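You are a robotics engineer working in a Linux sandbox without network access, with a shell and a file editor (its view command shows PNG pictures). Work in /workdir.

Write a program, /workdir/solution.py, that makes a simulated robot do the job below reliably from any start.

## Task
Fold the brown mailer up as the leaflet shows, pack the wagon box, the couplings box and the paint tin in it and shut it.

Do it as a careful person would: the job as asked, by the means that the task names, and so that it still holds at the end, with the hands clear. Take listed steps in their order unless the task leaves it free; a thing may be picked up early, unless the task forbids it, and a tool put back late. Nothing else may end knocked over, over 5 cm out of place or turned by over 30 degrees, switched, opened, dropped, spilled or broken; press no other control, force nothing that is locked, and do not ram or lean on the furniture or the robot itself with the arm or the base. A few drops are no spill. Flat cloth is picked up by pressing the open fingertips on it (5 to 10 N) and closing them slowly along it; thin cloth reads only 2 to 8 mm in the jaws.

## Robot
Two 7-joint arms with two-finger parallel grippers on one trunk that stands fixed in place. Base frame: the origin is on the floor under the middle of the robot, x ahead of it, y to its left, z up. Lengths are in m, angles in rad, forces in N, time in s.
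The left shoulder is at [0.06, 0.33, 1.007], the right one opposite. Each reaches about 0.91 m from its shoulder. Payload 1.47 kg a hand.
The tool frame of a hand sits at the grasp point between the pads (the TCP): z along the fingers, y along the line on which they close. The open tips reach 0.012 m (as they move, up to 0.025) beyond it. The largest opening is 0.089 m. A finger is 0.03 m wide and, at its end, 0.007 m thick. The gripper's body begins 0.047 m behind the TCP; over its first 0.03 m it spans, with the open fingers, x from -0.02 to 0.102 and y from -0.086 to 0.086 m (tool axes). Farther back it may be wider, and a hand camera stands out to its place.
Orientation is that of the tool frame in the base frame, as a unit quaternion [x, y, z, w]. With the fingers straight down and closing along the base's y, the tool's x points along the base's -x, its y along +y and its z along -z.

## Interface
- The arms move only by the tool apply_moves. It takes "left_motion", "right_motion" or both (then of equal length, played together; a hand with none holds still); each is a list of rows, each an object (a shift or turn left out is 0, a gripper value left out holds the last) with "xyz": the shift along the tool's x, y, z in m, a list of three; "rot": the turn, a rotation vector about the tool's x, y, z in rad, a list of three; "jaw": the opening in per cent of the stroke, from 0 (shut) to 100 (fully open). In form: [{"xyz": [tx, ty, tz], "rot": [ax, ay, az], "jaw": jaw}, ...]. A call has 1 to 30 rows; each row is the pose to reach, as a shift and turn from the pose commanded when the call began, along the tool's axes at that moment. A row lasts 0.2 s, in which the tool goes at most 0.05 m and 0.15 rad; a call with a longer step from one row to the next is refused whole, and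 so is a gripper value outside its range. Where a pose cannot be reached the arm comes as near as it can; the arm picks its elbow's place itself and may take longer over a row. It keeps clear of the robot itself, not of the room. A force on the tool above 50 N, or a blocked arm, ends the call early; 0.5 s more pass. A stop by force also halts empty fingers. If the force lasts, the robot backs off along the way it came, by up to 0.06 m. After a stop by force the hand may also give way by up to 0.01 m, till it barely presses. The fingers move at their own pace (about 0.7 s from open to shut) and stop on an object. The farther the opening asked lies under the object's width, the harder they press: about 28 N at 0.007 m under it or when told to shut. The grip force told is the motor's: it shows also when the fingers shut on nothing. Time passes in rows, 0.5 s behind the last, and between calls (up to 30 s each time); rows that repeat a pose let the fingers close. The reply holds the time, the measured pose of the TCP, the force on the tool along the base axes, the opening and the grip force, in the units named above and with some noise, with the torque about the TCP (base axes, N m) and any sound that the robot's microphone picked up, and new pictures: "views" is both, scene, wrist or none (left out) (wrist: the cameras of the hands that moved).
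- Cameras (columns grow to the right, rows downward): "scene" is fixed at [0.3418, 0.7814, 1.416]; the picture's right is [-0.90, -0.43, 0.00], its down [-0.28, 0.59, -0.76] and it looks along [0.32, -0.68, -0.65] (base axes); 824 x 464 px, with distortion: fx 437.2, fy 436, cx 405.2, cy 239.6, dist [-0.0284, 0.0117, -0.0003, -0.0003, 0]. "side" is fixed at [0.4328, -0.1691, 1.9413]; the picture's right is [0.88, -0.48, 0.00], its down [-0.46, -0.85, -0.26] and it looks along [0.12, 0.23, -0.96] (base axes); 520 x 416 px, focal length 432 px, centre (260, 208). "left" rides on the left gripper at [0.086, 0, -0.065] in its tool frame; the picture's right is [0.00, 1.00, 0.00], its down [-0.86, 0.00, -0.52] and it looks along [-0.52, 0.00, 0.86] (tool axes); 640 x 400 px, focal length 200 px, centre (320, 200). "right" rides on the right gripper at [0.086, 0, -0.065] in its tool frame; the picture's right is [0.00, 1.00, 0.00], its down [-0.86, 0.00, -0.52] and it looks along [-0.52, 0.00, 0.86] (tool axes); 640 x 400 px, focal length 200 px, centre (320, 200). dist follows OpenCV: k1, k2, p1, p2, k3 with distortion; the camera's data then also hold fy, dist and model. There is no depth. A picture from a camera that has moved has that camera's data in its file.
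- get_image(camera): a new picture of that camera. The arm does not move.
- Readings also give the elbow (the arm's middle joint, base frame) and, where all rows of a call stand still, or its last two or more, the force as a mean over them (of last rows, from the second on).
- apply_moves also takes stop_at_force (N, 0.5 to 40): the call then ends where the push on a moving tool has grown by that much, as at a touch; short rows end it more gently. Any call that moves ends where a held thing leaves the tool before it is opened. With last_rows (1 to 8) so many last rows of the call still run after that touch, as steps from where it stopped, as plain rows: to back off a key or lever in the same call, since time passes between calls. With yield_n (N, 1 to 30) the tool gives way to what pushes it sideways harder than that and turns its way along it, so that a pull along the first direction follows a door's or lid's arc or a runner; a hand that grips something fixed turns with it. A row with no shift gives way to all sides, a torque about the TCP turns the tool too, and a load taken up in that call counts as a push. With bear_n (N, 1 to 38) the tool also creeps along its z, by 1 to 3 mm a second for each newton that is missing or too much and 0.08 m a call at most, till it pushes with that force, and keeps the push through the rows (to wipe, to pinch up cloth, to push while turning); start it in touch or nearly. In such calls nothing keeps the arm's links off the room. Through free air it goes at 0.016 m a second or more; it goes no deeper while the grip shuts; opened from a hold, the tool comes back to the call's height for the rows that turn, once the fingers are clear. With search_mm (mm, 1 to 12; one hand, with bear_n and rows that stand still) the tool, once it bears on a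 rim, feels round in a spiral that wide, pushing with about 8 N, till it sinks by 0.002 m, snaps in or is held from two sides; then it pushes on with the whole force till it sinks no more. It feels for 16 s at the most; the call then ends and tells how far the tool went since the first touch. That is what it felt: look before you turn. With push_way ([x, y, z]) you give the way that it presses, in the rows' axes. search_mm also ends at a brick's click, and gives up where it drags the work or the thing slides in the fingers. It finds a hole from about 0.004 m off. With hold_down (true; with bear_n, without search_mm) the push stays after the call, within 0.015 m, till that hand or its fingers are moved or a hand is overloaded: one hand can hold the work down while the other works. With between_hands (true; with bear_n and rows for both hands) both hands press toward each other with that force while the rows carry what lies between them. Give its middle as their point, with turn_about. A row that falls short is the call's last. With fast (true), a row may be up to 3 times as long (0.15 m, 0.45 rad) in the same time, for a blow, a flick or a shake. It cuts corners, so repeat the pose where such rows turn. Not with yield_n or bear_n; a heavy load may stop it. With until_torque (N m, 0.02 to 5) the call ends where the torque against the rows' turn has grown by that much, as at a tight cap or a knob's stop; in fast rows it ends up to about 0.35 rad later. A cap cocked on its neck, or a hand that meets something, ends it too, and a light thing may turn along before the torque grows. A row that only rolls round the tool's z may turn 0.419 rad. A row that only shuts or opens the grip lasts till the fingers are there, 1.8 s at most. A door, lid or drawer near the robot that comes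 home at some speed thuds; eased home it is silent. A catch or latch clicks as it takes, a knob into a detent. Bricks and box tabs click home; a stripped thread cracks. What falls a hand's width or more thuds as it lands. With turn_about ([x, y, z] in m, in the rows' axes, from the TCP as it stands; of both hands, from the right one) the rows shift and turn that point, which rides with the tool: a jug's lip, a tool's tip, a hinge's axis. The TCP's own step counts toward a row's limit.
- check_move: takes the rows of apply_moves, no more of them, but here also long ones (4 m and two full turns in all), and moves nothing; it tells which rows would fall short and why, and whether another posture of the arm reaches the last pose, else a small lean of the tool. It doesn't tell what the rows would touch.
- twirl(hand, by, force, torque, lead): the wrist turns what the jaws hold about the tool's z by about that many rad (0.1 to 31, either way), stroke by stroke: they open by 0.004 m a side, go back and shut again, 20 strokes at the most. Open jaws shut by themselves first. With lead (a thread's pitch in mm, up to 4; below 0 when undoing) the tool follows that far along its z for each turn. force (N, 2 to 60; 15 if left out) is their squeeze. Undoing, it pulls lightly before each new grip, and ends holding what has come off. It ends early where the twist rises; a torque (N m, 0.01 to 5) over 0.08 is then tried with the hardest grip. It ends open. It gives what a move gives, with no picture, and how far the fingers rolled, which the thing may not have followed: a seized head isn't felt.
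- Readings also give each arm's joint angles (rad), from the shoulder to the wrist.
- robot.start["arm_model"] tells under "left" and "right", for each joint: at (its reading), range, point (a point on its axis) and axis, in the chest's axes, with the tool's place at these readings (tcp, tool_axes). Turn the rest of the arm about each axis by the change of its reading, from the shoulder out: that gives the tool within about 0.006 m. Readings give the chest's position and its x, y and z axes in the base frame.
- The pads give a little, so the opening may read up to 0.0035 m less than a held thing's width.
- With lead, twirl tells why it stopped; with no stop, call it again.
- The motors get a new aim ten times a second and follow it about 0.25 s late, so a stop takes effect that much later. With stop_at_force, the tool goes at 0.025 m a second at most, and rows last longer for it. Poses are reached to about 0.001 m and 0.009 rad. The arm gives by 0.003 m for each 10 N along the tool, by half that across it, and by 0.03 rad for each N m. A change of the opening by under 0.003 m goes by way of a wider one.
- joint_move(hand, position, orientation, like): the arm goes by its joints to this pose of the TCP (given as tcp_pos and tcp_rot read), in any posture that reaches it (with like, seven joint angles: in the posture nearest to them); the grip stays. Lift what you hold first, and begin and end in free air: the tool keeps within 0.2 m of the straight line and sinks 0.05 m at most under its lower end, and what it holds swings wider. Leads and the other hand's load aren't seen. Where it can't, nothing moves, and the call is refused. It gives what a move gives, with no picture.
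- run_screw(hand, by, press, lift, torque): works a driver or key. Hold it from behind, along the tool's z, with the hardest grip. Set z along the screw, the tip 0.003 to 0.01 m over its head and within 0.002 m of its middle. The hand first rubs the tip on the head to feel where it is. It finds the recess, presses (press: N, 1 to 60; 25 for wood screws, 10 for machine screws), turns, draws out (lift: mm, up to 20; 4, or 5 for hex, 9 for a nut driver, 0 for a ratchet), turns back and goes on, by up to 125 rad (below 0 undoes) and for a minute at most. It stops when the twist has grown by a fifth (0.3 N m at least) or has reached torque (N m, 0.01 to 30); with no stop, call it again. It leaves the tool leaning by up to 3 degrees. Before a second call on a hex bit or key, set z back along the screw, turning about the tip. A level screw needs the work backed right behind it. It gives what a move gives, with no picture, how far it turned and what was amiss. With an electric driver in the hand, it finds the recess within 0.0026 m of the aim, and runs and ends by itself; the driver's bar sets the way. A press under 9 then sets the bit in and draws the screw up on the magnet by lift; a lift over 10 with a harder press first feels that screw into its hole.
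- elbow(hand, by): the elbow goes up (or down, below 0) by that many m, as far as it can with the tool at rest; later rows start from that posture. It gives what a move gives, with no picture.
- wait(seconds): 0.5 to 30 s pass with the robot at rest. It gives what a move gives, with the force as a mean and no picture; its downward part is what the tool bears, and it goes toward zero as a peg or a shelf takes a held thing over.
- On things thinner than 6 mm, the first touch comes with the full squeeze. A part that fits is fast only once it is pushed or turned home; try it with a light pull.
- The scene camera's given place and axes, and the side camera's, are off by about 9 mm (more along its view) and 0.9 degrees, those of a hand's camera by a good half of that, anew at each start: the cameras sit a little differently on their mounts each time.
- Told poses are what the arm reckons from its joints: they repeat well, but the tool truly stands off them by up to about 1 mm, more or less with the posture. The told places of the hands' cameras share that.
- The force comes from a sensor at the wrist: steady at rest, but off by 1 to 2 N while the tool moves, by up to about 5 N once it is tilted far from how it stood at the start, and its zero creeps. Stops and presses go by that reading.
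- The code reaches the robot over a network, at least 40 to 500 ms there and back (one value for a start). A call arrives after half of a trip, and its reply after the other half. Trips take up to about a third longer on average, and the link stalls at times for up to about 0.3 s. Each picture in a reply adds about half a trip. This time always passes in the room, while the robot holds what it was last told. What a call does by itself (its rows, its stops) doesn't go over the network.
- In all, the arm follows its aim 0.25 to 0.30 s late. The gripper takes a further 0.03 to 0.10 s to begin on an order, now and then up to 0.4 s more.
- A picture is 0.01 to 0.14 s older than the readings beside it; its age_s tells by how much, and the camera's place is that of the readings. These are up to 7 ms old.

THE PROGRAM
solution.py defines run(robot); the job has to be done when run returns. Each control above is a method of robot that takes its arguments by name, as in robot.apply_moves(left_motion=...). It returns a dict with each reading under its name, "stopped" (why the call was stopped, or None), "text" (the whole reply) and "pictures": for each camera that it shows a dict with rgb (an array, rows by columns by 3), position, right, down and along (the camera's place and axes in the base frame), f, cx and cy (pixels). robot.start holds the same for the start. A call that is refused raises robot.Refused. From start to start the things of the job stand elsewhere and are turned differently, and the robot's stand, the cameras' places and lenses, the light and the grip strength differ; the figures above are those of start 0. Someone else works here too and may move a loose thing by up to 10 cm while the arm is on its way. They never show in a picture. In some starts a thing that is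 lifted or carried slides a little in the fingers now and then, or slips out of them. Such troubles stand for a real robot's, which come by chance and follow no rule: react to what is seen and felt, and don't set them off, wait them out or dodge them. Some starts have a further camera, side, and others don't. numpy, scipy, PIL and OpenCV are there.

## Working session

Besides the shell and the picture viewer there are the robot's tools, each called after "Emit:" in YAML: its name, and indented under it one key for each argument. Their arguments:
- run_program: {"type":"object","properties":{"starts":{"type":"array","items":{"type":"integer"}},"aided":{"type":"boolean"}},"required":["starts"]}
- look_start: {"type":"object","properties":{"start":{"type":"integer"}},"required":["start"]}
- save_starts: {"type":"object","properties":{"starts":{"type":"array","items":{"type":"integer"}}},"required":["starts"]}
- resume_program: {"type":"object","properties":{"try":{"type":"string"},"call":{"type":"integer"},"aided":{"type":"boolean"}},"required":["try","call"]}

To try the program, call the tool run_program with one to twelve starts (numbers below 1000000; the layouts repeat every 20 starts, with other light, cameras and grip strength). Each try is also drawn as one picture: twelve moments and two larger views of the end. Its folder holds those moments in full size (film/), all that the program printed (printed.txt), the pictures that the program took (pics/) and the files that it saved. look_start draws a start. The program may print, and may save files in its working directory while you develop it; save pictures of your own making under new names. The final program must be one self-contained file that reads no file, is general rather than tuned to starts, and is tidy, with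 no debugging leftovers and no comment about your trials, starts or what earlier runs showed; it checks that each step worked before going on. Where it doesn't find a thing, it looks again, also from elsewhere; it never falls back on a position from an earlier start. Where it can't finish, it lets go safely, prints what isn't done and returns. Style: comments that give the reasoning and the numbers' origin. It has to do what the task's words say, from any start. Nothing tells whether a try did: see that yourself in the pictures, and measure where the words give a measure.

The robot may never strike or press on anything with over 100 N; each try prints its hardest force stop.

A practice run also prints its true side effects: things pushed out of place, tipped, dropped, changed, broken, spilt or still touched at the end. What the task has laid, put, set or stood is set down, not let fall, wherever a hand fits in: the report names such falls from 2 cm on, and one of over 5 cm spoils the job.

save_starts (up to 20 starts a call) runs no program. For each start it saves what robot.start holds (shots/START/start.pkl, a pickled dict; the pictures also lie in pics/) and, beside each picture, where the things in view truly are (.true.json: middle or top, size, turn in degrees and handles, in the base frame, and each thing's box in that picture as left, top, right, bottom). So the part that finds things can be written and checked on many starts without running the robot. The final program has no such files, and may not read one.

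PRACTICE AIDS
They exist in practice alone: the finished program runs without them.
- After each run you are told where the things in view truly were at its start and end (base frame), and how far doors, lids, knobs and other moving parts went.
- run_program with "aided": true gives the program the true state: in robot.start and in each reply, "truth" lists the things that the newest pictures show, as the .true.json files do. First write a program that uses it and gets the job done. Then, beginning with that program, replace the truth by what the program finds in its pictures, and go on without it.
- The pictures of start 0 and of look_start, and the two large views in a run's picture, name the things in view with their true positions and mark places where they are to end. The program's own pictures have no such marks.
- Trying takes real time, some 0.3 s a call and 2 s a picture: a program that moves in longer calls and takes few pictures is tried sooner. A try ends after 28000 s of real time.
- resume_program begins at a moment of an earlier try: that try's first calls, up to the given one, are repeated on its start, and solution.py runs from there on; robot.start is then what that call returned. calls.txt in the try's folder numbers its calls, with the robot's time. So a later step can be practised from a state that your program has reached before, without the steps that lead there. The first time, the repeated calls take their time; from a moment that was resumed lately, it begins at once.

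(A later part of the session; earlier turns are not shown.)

View /workdir/pics/all_scene_0.png

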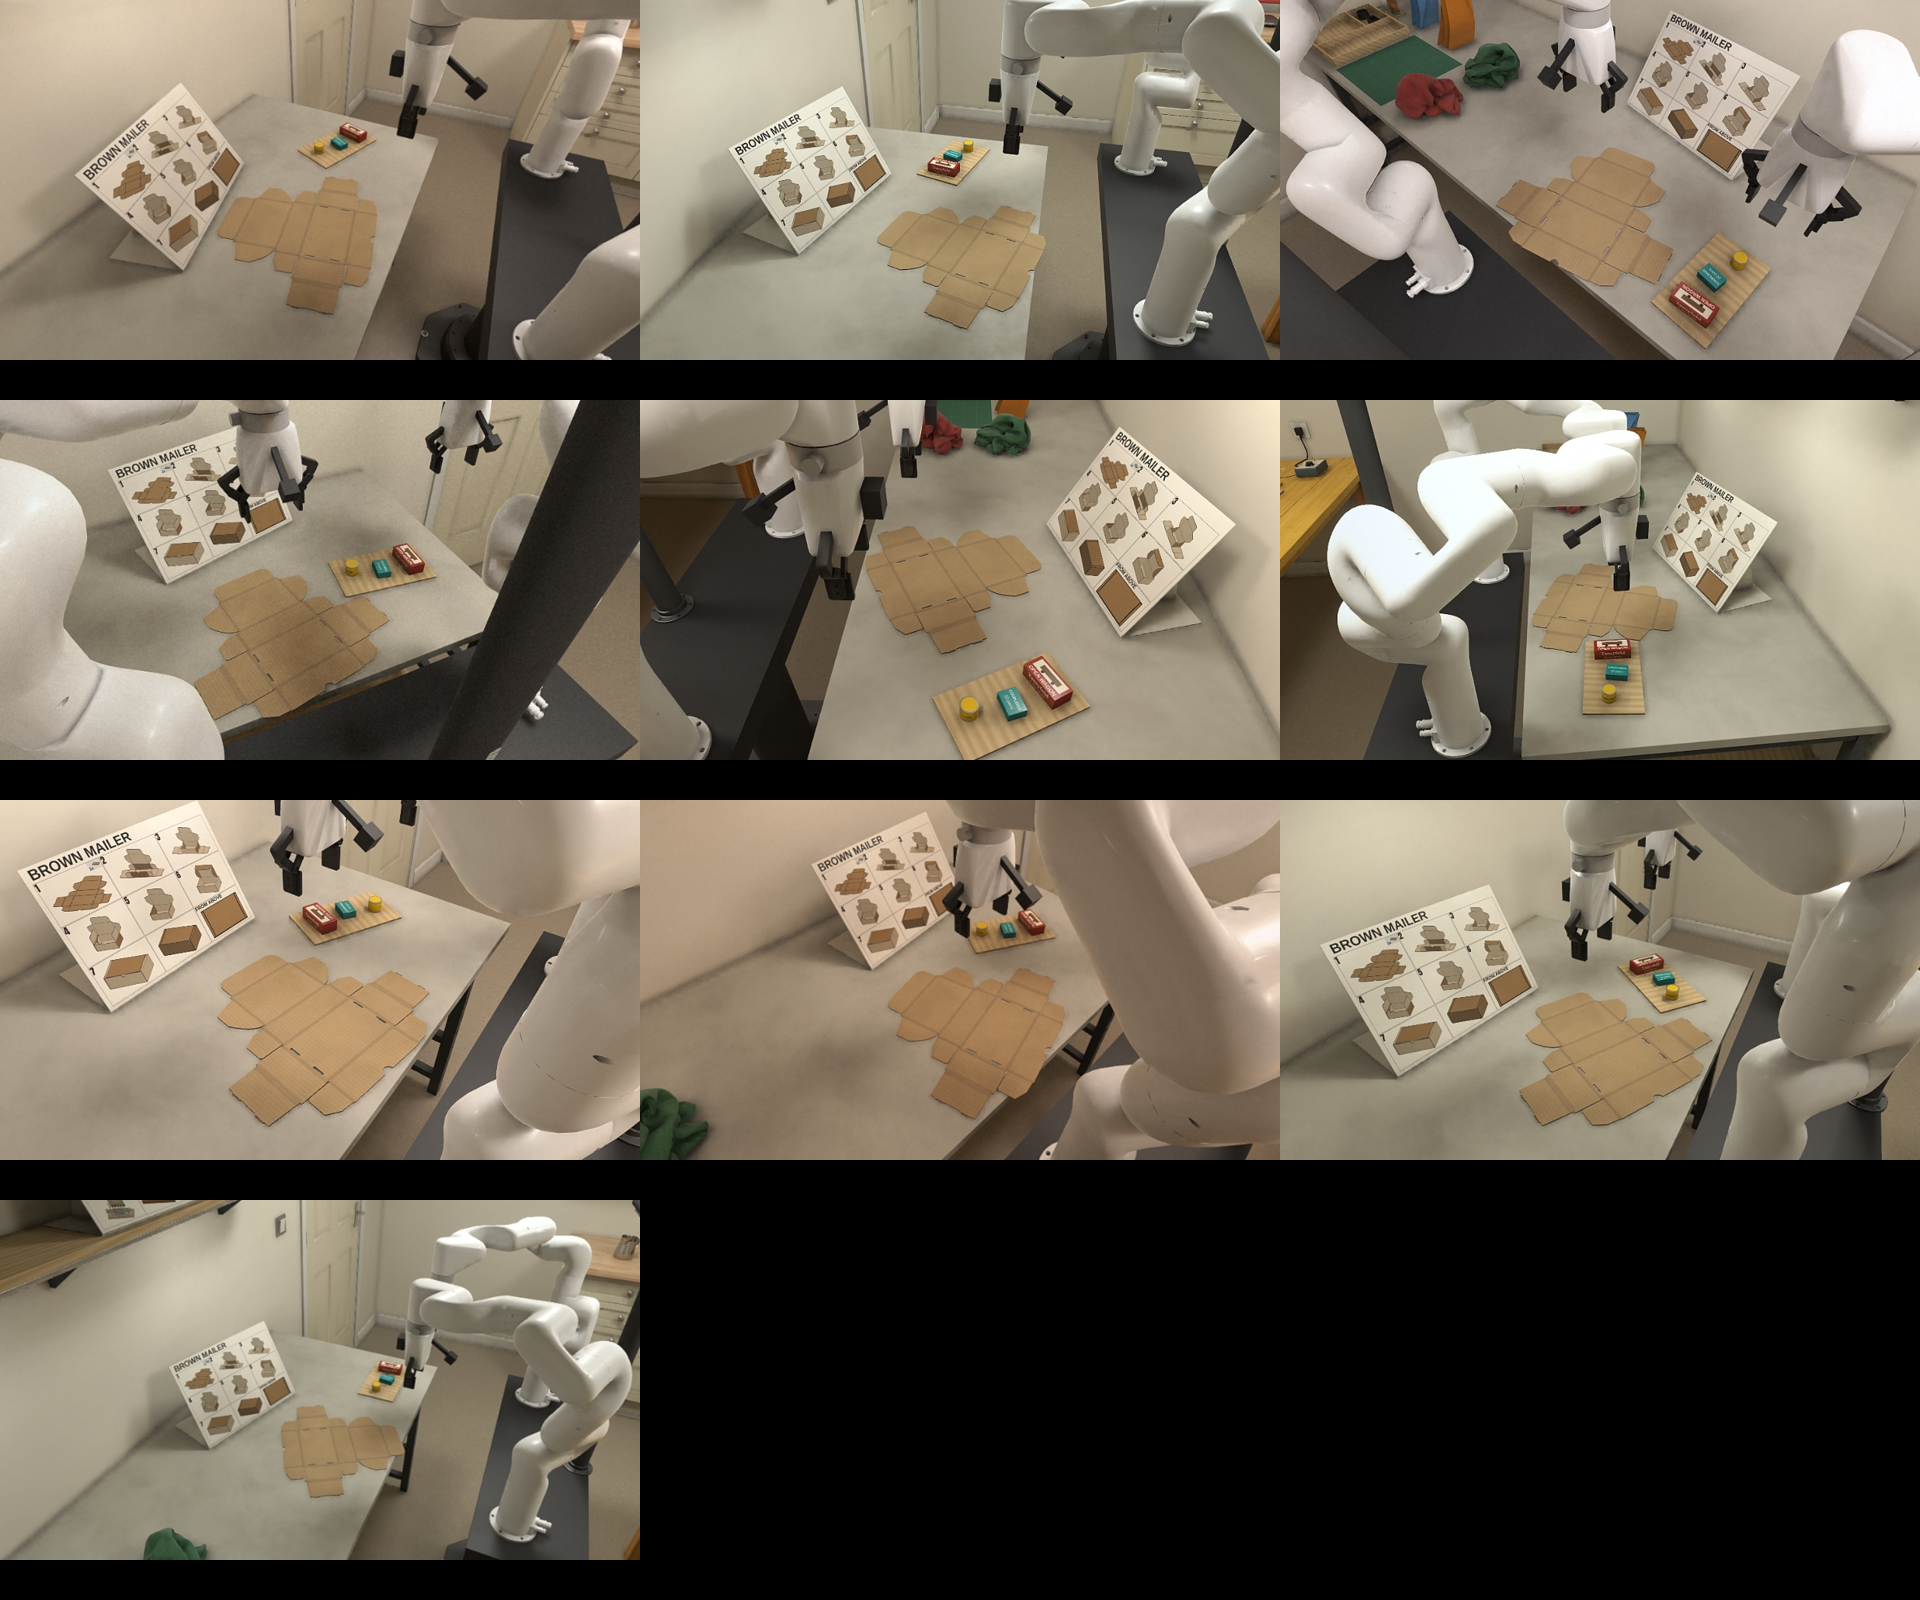

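View /workdir/pics/all_scene_1.png

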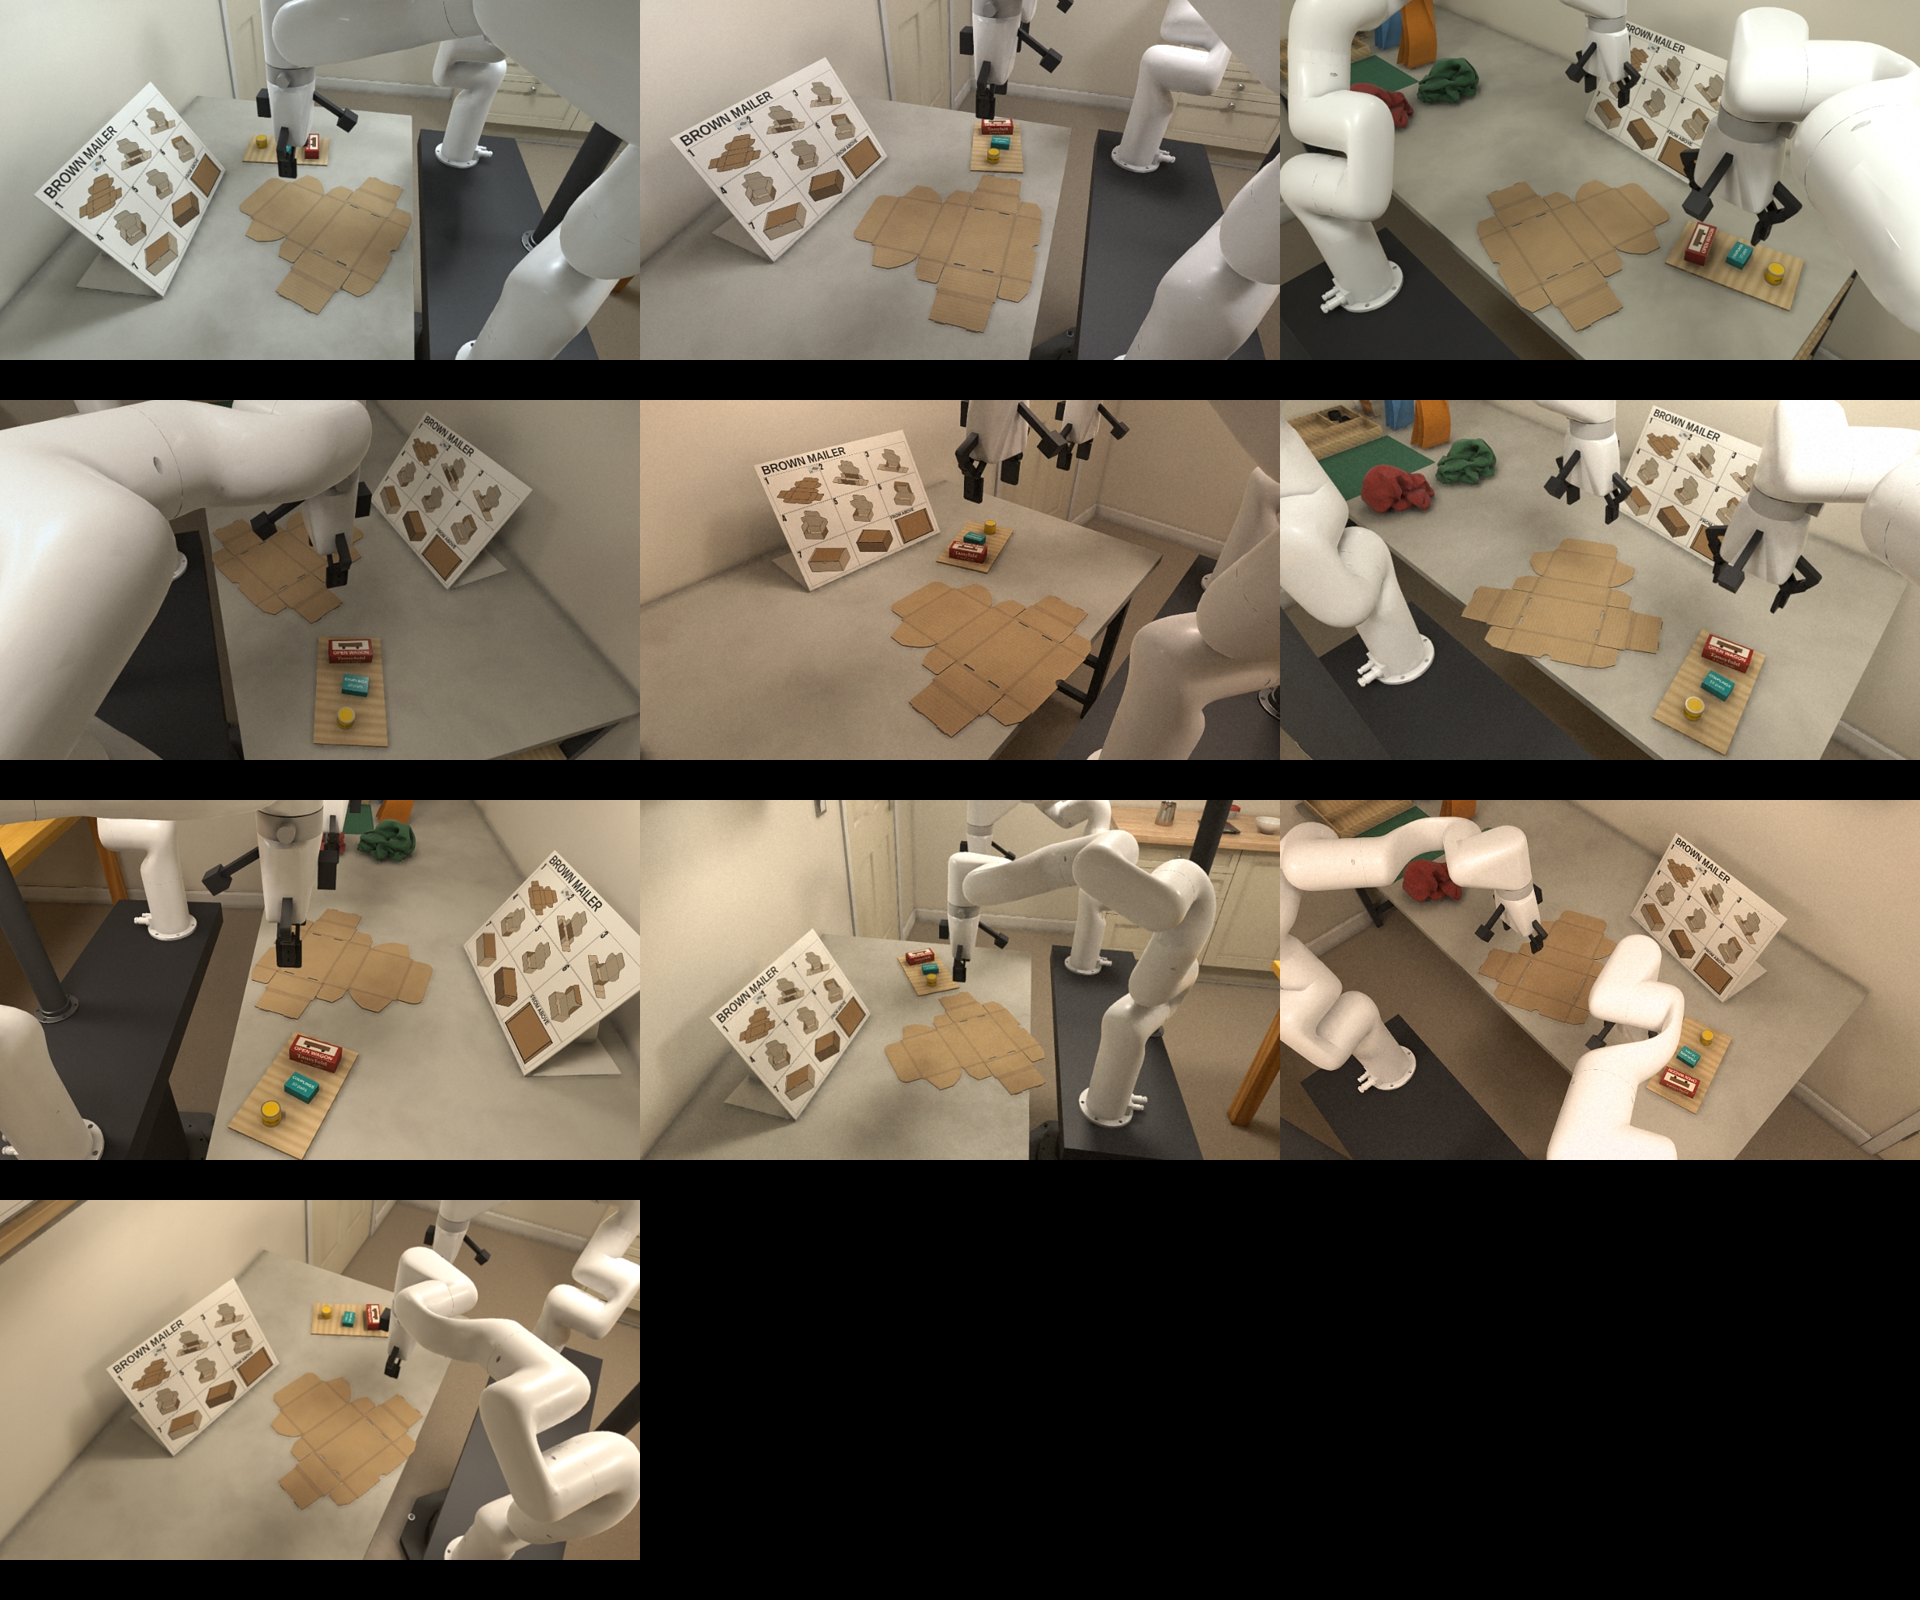

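```bash
cd /workdir; cat > solution.py <<'E'
import numpy as np, json, time
from scipy.spatial.transform import Rotation as Rot
from PIL import Image

class Arm:
    def __init__(s, robot, name):
        s.r=robot; s.n=name
        s.p=np.array(robot.start[name+'_tcp_pos']); s.R=Rot.from_quat(robot.start[name+'_tcp_rot']).as_matrix()
    def go(s,p,R=None,jaw=None,step=0.04,**kw):
        p=np.array(p,float); R=s.R if R is None else R
        while True:
            d=s.R.T@(p-s.p); rv=Rot.from_matrix(s.R.T@R).as_rotvec()
            n=max(1,int(np.ceil(max(np.linalg.norm(d)/step,np.linalg.norm(rv)/0.13))))
            m=min(n,30)
            rows=[dict(xyz=list(d*(i+1)/n),rot=list(rv*(i+1)/n)) for i in range(m)]
            if jaw is not None:
                for r in rows: r['jaw']=jaw
            o=s.r.apply_moves(**{s.n+'_motion':rows},**kw)
            s.p=s.p+s.R@d*m/n; s.R=s.R@Rot.from_rotvec(rv*m/n).as_matrix()
            if m==n: return o
def down(yaw=0,pitch=0):
    return Rot.from_euler('z',yaw,degrees=True).as_matrix()@Rot.from_euler('y',-pitch,degrees=True).as_matrix()@np.diag([-1.,1,-1])
def run(robot):
    print(json.dumps(robot.start['truth']))
    L=Arm(robot,'left')
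    def shot(name):
        o=robot.get_image(camera='left')
        print(name,o['text'])
        print(json.dumps(o.get('truth')))
    L.go([0.55,0.23,0.98],down(0,0)); shot('a')
    L.go([0.62,0.26,0.90],down(14,0)); shot('b')
    L.go([0.75,0.28,0.90],down(14,0)); shot('c')
    L.go([0.70,0.28,0.97],down(14,25)); shot('d')
    L.go([0.76,0.28,0.95],down(14,30)); shot('e')
E
```

```text
(no output)
```

Emit:
run_program:
  starts: [0]
  aided: true

```text
start 0: the program ran to its end; ended at 9 s after 10 calls; force stops 0; side effects: none; picture: runs/002_start0/film.png
truly, at the start (base frame, m): brown mailer middle [0.564, 0.236, 0.741], turned -76.0 degrees; wagon box middle [0.673, -0.213, 0.761], turned 163.0 degrees; brown mailer inside top [0.568, 0.237, 0.743], turned -76.0 degrees; couplings box middle [0.693, -0.135, 0.756], turned 151.0 degrees; paint tin middle [0.739, -0.072, 0.761], turned 158.0 degrees; brown mailer front wall middle [0.48, 0.216, 0.741], turned to 0.0 degrees (shut 90.0, open 0.0); brown mailer right front ear middle [0.508, 0.105, 0.741], turned to -0.0 degrees (shut 90.0, open 0.0); brown mailer left front ear middle [0.454, 0.328, 0.741], turned to -0.0 degrees (shut 90.0, open 0.0); brown mailer right outer wall middle [0.593, 0.116, 0.741], turned to -0.0 degrees (shut 90.0, open 0.0); brown mailer right wall top middle [0.601, 0.083, 0.741], turned to 0.0 degrees (shut 90.0, open 0.0); brown mailer left outer wall middle [0.535, 0.357, 0.741], turned to -0.0 degrees (shut 90.0, open 0.0); brown mailer right inner wall middle [0.609, 0.051, 0.741], turned to 0.0 degrees (shut 90.0, open 0.0); brown mailer left wall top middle [0.527, 0.39, 0.741], turned to 0.0 degrees (shut 90.0, open 0.0); brown mailer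 back wall middle [0.649, 0.257, 0.741], turned to -0.0 degrees (shut 90.0, open 0.0); brown mailer right back ear middle [0.675, 0.145, 0.741], turned to 0.0 degrees (shut 90.0, open 0.0); brown mailer left inner wall middle [0.519, 0.422, 0.741], turned to 0.0 degrees (shut 90.0, open 0.0)
truly, at the end (base frame, m): brown mailer middle [0.564, 0.236, 0.741], turned -76.0 degrees; wagon box middle [0.673, -0.213, 0.761], turned 163.0 degrees; brown mailer inside top [0.568, 0.237, 0.743], turned -76.0 degrees; couplings box middle [0.693, -0.135, 0.756], turned 151.0 degrees; paint tin middle [0.739, -0.072, 0.761], turned 158.0 degrees; brown mailer lid middle [0.732, 0.277, 0.741], turned to -0.0 degrees (shut 90.0, open 0.0); brown mailer tuck flap middle [0.811, 0.296, 0.741], turned to -0.0 degrees (shut 90.0, open 0.0); brown mailer right lid wing middle [0.757, 0.176, 0.741], turned to 0.0 degrees (shut 90.0, open 0.0); brown mailer left lid wing middle [0.708, 0.379, 0.741], turned to 0.0 degrees (shut 90.0, open 0.0); mailer leaflet middle [0.964, 0.319, 0.873], turned -74.0 degrees; brown mailer back wall middle [0.649, 0.257, 0.741], turned to -0.0 degrees (shut 90.0, open 0.0); brown mailer right back ear middle [0.675, 0.145, 0.741], turned to 0.0 degrees (shut 90.0, open 0.0); brown mailer left back ear middle [0.62, 0.368, 0.741], turned to 0.0 degrees (shut 90.0, open 0.0); brown mailer right outer wall middle [0.593, 0.116, 0.741], turned to -0.0 degrees (shut 90.0, open 0.0); brown mailer left outer wall middle [0.535, 0.357, 0.741], turned to -0.0 degrees (shut 90.0, open 0.0); brown mailer right wall top middle [0.601, 0.083, 0.741], turned to 0.0 degrees (shut 90.0, open 0.0)
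truly, parts that move: brown mailer front wall turns from 90 (shut) to 0 (open) degrees: 0 at the start, 0 to 0 on the way, 0 at the end; brown mailer right front ear turns from 90 (shut) to 0 (open) degrees: -0 at the start, -0 to -0 on the way, -0 at the end; brown mailer left front ear turns from 90 (shut) to 0 (open) degrees: -0 at the start, -0 to -0 on the way, -0 at the end; brown mailer right outer wall turns from 90 (shut) to 0 (open) degrees: -0 at the start, -0 to -0 on the way, -0 at the end; brown mailer right wall top turns from 90 (shut) to 0 (open) degrees: 0 at the start, 0 to 0 on the way, 0 at the end; brown mailer left outer wall turns from 90 (shut) to 0 (open) degrees: -0 at the start, -0 to -0 on the way, -0 at the end; brown mailer right inner wall turns from 90 (shut) to 0 (open) degrees: 0 at the start, 0 to 0 on the way, 0 at the end; brown mailer left wall top turns from 90 (shut) to 0 (open) degrees: 0 at the start, 0 to 0 on the way, 0 at the end
76.0}, {"name": "couplings box", "centre": [0.693, -0.135, 0.756], "size": [0.052, 0.036, 0.02], "yaw": 151.0, "tilt": 0, "foot_top_z": [0.746, 0.766]}, {"name": "paint tin", "centre": [0.739, -0.072, 0.761], "size": [0.034, 0.034, 0.03], "yaw": 158.0, "tilt": 0, "foot_top_z": [0.746, 0.776]}, {"name": "brown mailer lid", "centre": [0.732, 0.277, 0.741], "moves": "turns", "axis": [0.24, -0.97, 0.0], "pivot": [0.678, 0.264, 0.741], "now": -0.0, "shut_open": [90.0, 0.0]}, {"name": "brown mailer tuck flap", "centre": [0.811, 0.296, 0.741], "handles": [[0.83, 0.301, 0.741]], "moves": "turns", "axis": [0.24, -0.97, 0.0], "pivot": [0.785, 0.29, 0.741], "now": -0.0, "shut_open": [90.0, 0.0]}, {"name": "brown mailer right lid wing", "centre": [0.757, 0.176, 0.741], "handles": [[0.773, 0.157, 0.741]], "moves":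 "turns", "axis": [-0.97, -0.24, 0.0], "pivot": [0.75, 0.197, 0.741], "now": 0.0, "shut_open": [90.0, 0.0]}, {"name": "brown mailer left lid wing", "centre": [0.708, 0.379, 0.741], "handles": [[0.714, 0.402, 0.741]], "moves": "turns", "axis": [0.97, 0.24, 0.0], "pivot": [0.711, 0.356, 0.741], "now": 0.0, "shut_open": [90.0, 0.0]}, {"name": "mailer leaflet", "centre": [0.964, 0.319, 0.873], "size": [0.42, 0.193, 0.265], "yaw": -74.0, "tilt": 0, "foot_top_z": [0.74, 1.005]}, {"name": "brown mailer back wall", "centre": [0.649, 0.257, 0.741], "moves": "turns", "axis": [0.24, -0.97, 0.0], "pivot": [0.619, 0.25, 0.741], "now": -0.0, "shut_open": [90.0, 0.0]}, {"name": "brown mailer right back ear", "centre": [0.675, 0.145, 0.741], "handles": [[0.675, 0.125, 0.741]], "moves": "turns", "axis": [-0.97, -0.24, 0.0], "pivot": [0.671, 0.17, 0.741], "now": 0.0, "shut_open": [90.0, 0.0]}, {"name": "brown mailer left back ear", "centre": [0.62, 0.368, 0.741], "handles": [[0.612, 0.386, 0.741]], "moves": "turns", "axis": [0.97, 0.24, 0.0], "pivot": [0.628, 0.345, 0.741], "now": 0.0, "shut_open": [90.0, 0.0]}, {"name": "brown mailer right outer wall", "centre": [0.593, 0.116, 0.741], "moves": "turns", "axis": [-0.97, -0.24, 0.0], "pivot": [0.586, 0.146, 0.741], "now": -0.0, "shut_open": [90.0, 0.0]}, {"name": "brown mailer left outer wall", "centre": [0.535, 0.357, 0.741], "moves": "turns", "axis": [0.97, 0.24, 0.0], "pivot": [0.542, 0.327, 0.741], "now": -0.0, "shut_open": [90.0, 0.0]}, {"name": "brown mailer right wall top", "centre": [0.601, 0.083, 0.741], "moves": "turns", "axis": [-0.97, -0.24, 0.0], "pivot": [0.601, 0.087, 0.741], "now": 0.0, "shut_open": [90.0, 0.0]}]
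```

```bash
cd /workdir; ls -R runs/002_start0; cat runs/002_start0/calls.txt; grep -v '^\[' runs/002_start0/printed.txt | head -40
```

```text
runs/002_start0:
calls.txt
film
film.png
pics
printed.txt
solution.py

runs/002_start0/film:
00_0s.png
01_0s.png
02_0s.png
03_6s.png
04_6s.png
05_6s.png
06_6s.png
07_6s.png
08_6s.png
09_9s.png
10_9s.png
11_9s.png

runs/002_start0/pics:
000_left.json
000_left.png
000_right.json
000_right.png
000_scene.json
000_scene.png
000_side.json
000_side.png
002_left.json
002_left.png
004_left.json
004_left.png
007_left.json
007_left.png
009_left.json
009_left.png
011_left.json
011_left.png
1 2.4 s apply_moves
2 2.6 s get_image
3 4.1 s apply_moves
4 4.3 s get_image
5 6.0 s apply_moves
6 6.1 s get_image
7 7.7 s apply_moves
8 7.8 s get_image
9 9.2 s apply_moves
10 9.3 s get_image
a taken
b taken
c taken
d taken
e taken
```

```bash
cd /workdir; python3 - <<'E'
from PIL import Image
for n in ['002','004','007','009','011']:
    im=Image.open(f'runs/002_start0/pics/{n}_left.png'); im.resize((1600,1000),Image.LANCZOS).save(f'pics/e{n}.png')
E
```

```text
(no output)
```

View /workdir/pics/e002.png

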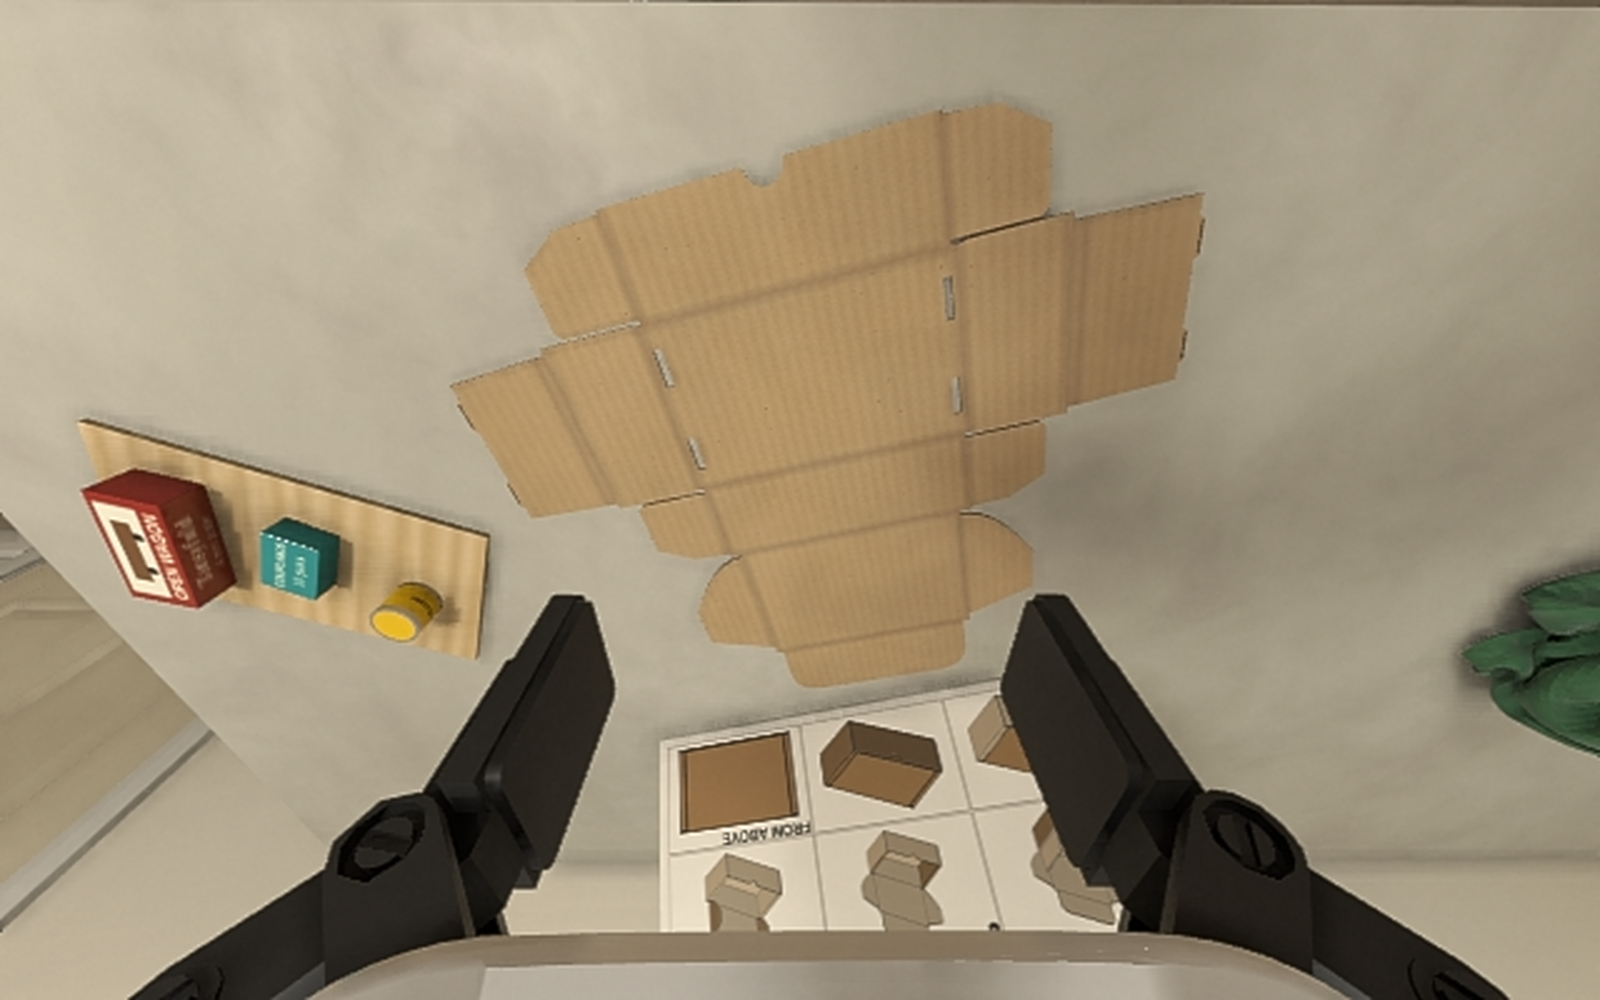

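View /workdir/pics/e011.png

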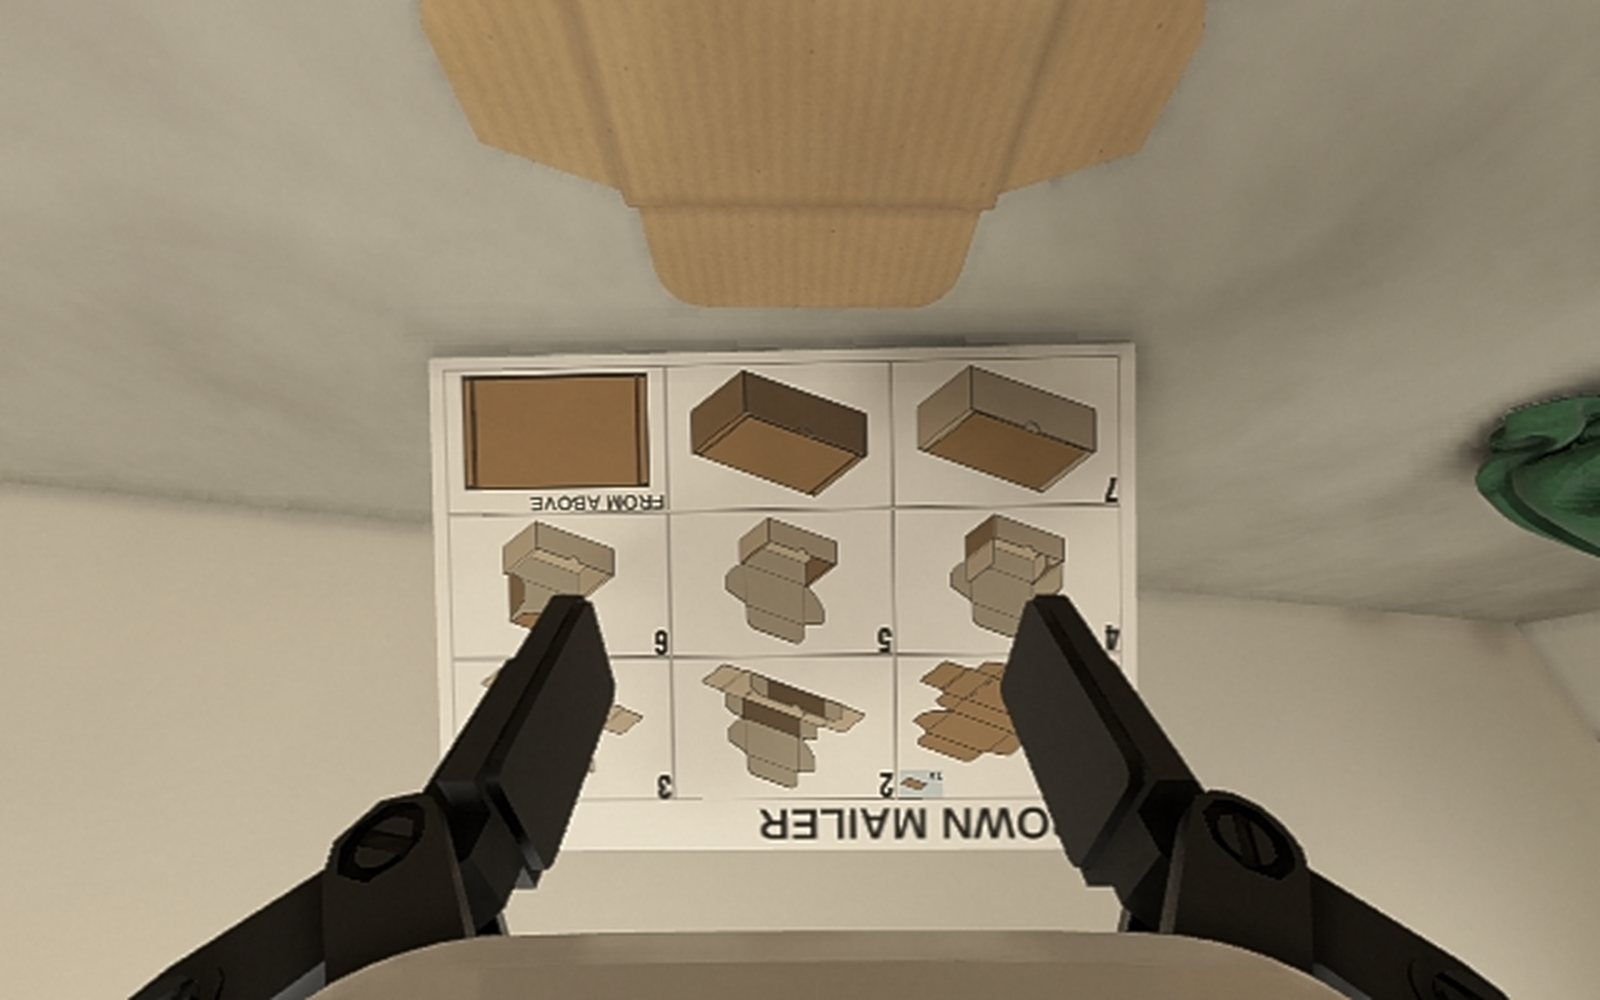

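```bash
cd /workdir; python3 - <<'E'
s=open('solution.py').read()
s=s[:s.index('def run')]
s+='''
def run(robot):
    L=Arm(robot,'left')
    T={t['name']:t for t in robot.start['truth']}
    def shot(name):
        o=robot.get_image(camera='left')
    # overhead views of the blank
    c=np.array([0.374,0.158,0.741]); yaw=-15
    f=np.array([np.cos(np.radians(yaw)),np.sin(np.radians(yaw)),0]); l=np.array([-f[1],f[0],0])
    for a,b,h in [(0.1,0,0.13),(0.2,0,0.1),(0.3,0,0.1),(0.08,0.13,0.07),(0.08,-0.13,0.07),(0.04,0,0.07)]:
        L.go(c+a*f+b*l+[0,0,h],down(yaw,0)); shot('a')
    c=np.array([0.859,0.23,0.873]); yaw=-6
    f=np.array([np.cos(np.radians(yaw)),np.sin(np.radians(yaw)),0]); l=np.array([-f[1],f[0],0])
    up=f*0.193+np.array([0,0,0.265]); up/=np.linalg.norm(up); n=np.cross(up,l)*1.0
    if n[2]<0: n=-n
    R=down(yaw,50)
    L.go(c+n*0.15,R)
    for a,b in [(0.13,0.13),(0.13,0),(0.13,-0.13),(0.05,-0.13),(0.05,0),(0.05,0.13),(-0.03,0.13),(-0.03,0),(-0.03,-0.13)]:
        L.go(c+a*up+b*l+n*0.05,R); shot('b')
'''
open('solution.py','w').write(s)
E
```

```text
(no output)
```

Emit:
run_program:
  starts: [12]
  aided: true

```text
start 12: the program ran to its end; ended at 33 s after 31 calls; force stops 0; side effects: none; picture: runs/003_start12/film.png
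truly, at the start (base frame, m): brown mailer middle [0.374, 0.158, 0.741], turned -105.0 degrees; wagon box middle [0.585, -0.089, 0.761], turned 19.0 degrees; brown mailer inside top [0.378, 0.157, 0.743], turned -105.0 degrees; couplings box middle [0.615, -0.164, 0.756], turned 8.0 degrees; paint tin middle [0.615, -0.242, 0.761], turned 15.0 degrees; brown mailer left lid wing middle [0.569, 0.213, 0.741], turned to 0.0 degrees (shut 90.0, open 0.0); brown mailer tuck flap middle [0.619, 0.091, 0.741], turned to -0.0 degrees (shut 90.0, open 0.0); brown mailer lid middle [0.541, 0.113, 0.741], turned to -0.0 degrees (shut 90.0, open 0.0); mailer leaflet middle [0.859, 0.23, 0.873], turned -96.0 degrees; brown mailer left back ear middle [0.487, 0.246, 0.741], turned to 0.0 degrees (shut 90.0, open 0.0); brown mailer back wall middle [0.458, 0.135, 0.741], turned to -0.0 degrees (shut 90.0, open 0.0); brown mailer left outer wall middle [0.407, 0.278, 0.741], turned to -0.0 degrees (shut 90.0, open 0.0); brown mailer left wall top middle [0.416, 0.31, 0.741], turned to 0.0 degrees (shut 90.0, open 0.0); brown mailer right lid wing middle [0.513, 0.012, 0.741], turned to 0.0 degrees (shut 90.0, open 0.0); brown mailer left inner wall middle [0.425, 0.343, 0.741], turned to 0.0 degrees (shut 90.0, open 0.0); goods board middle [0.604, -0.162, 0.743], turned 15.0 degrees
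truly, at the end (base frame, m): brown mailer middle [0.374, 0.158, 0.741], turned -105.0 degrees; wagon box middle [0.585, -0.089, 0.761], turned 19.0 degrees; brown mailer inside top [0.378, 0.157, 0.743], turned -105.0 degrees; couplings box middle [0.615, -0.164, 0.756], turned 8.0 degrees; paint tin middle [0.615, -0.242, 0.761], turned 15.0 degrees; mailer leaflet middle [0.859, 0.23, 0.873], turned -96.0 degrees; brown mailer tuck flap middle [0.619, 0.091, 0.741], turned to -0.0 degrees (shut 90.0, open 0.0); brown mailer left lid wing middle [0.569, 0.213, 0.741], turned to 0.0 degrees (shut 90.0, open 0.0); brown mailer lid middle [0.541, 0.113, 0.741], turned to -0.0 degrees (shut 90.0, open 0.0); brown mailer right lid wing middle [0.513, 0.012, 0.741], turned to 0.0 degrees (shut 90.0, open 0.0); goods board middle [0.604, -0.162, 0.743], turned 15.0 degrees; brown mailer right inner wall middle [0.324, -0.026, 0.741], turned to 0.0 degrees (shut 90.0, open 0.0); brown mailer back wall middle [0.458, 0.135, 0.741], turned to -0.0 degrees (shut 90.0, open 0.0); brown mailer left back ear middle [0.487, 0.246, 0.741], turned to 0.0 degrees (shut 90.0, open 0.0); brown mailer right wall top middle [0.332, 0.006, 0.741], turned to 0.0 degrees (shut 90.0, open 0.0); brown mailer right back ear middle [0.426, 0.025, 0.741], turned to 0.0 degrees (shut 90.0, open 0.0)
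truly, parts that move: brown mailer left lid wing turns from 90 (shut) to 0 (open) degrees: 0 at the start, 0 to 0 on the way, 0 at the end; brown mailer tuck flap turns from 90 (shut) to 0 (open) degrees: -0 at the start, -0 to -0 on the way, -0 at the end; brown mailer lid turns from 90 (shut) to 0 (open) degrees: -0 at the start, -0 to -0 on the way, -0 at the end; brown mailer left back ear turns from 90 (shut) to 0 (open) degrees: 0 at the start, 0 to 0 on the way, 0 at the end; brown mailer back wall turns from 90 (shut) to 0 (open) degrees: -0 at the start, -0 to -0 on the way, -0 at the end; brown mailer left outer wall turns from 90 (shut) to 0 (open) degrees: -0 at the start, -0 to -0 on the way, -0 at the end; brown mailer left wall top turns from 90 (shut) to 0 (open) degrees: 0 at the start, 0 to 0 on the way, 0 at the end; brown mailer right lid wing turns from 90 (shut) to 0 (open) degrees: 0 at the start, 0 to 0 on the way, 0 at the end
```

```bash
cd /workdir; ls runs/003_start12/pics | grep png; python3 - <<'E'
from PIL import Image
import glob
fs=sorted(glob.glob('runs/003_start12/pics/*_left.png'))[1:]
W=Image.new('RGB',(3*640,3*400))
for i,f in enumerate(fs[6:]):
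    W.paste(Image.open(f).rotate(180),((i%3)*640,(i//3)*400))
W.save('pics/leaf.png')
E
```

```text
000_left.png
000_right.png
000_scene.png
000_side.png
002_left.png
004_left.png
006_left.png
009_left.png
011_left.png
013_left.png
017_left.png
019_left.png
022_left.png
024_left.png
026_left.png
029_left.png
031_left.png
033_left.png
036_left.png
```

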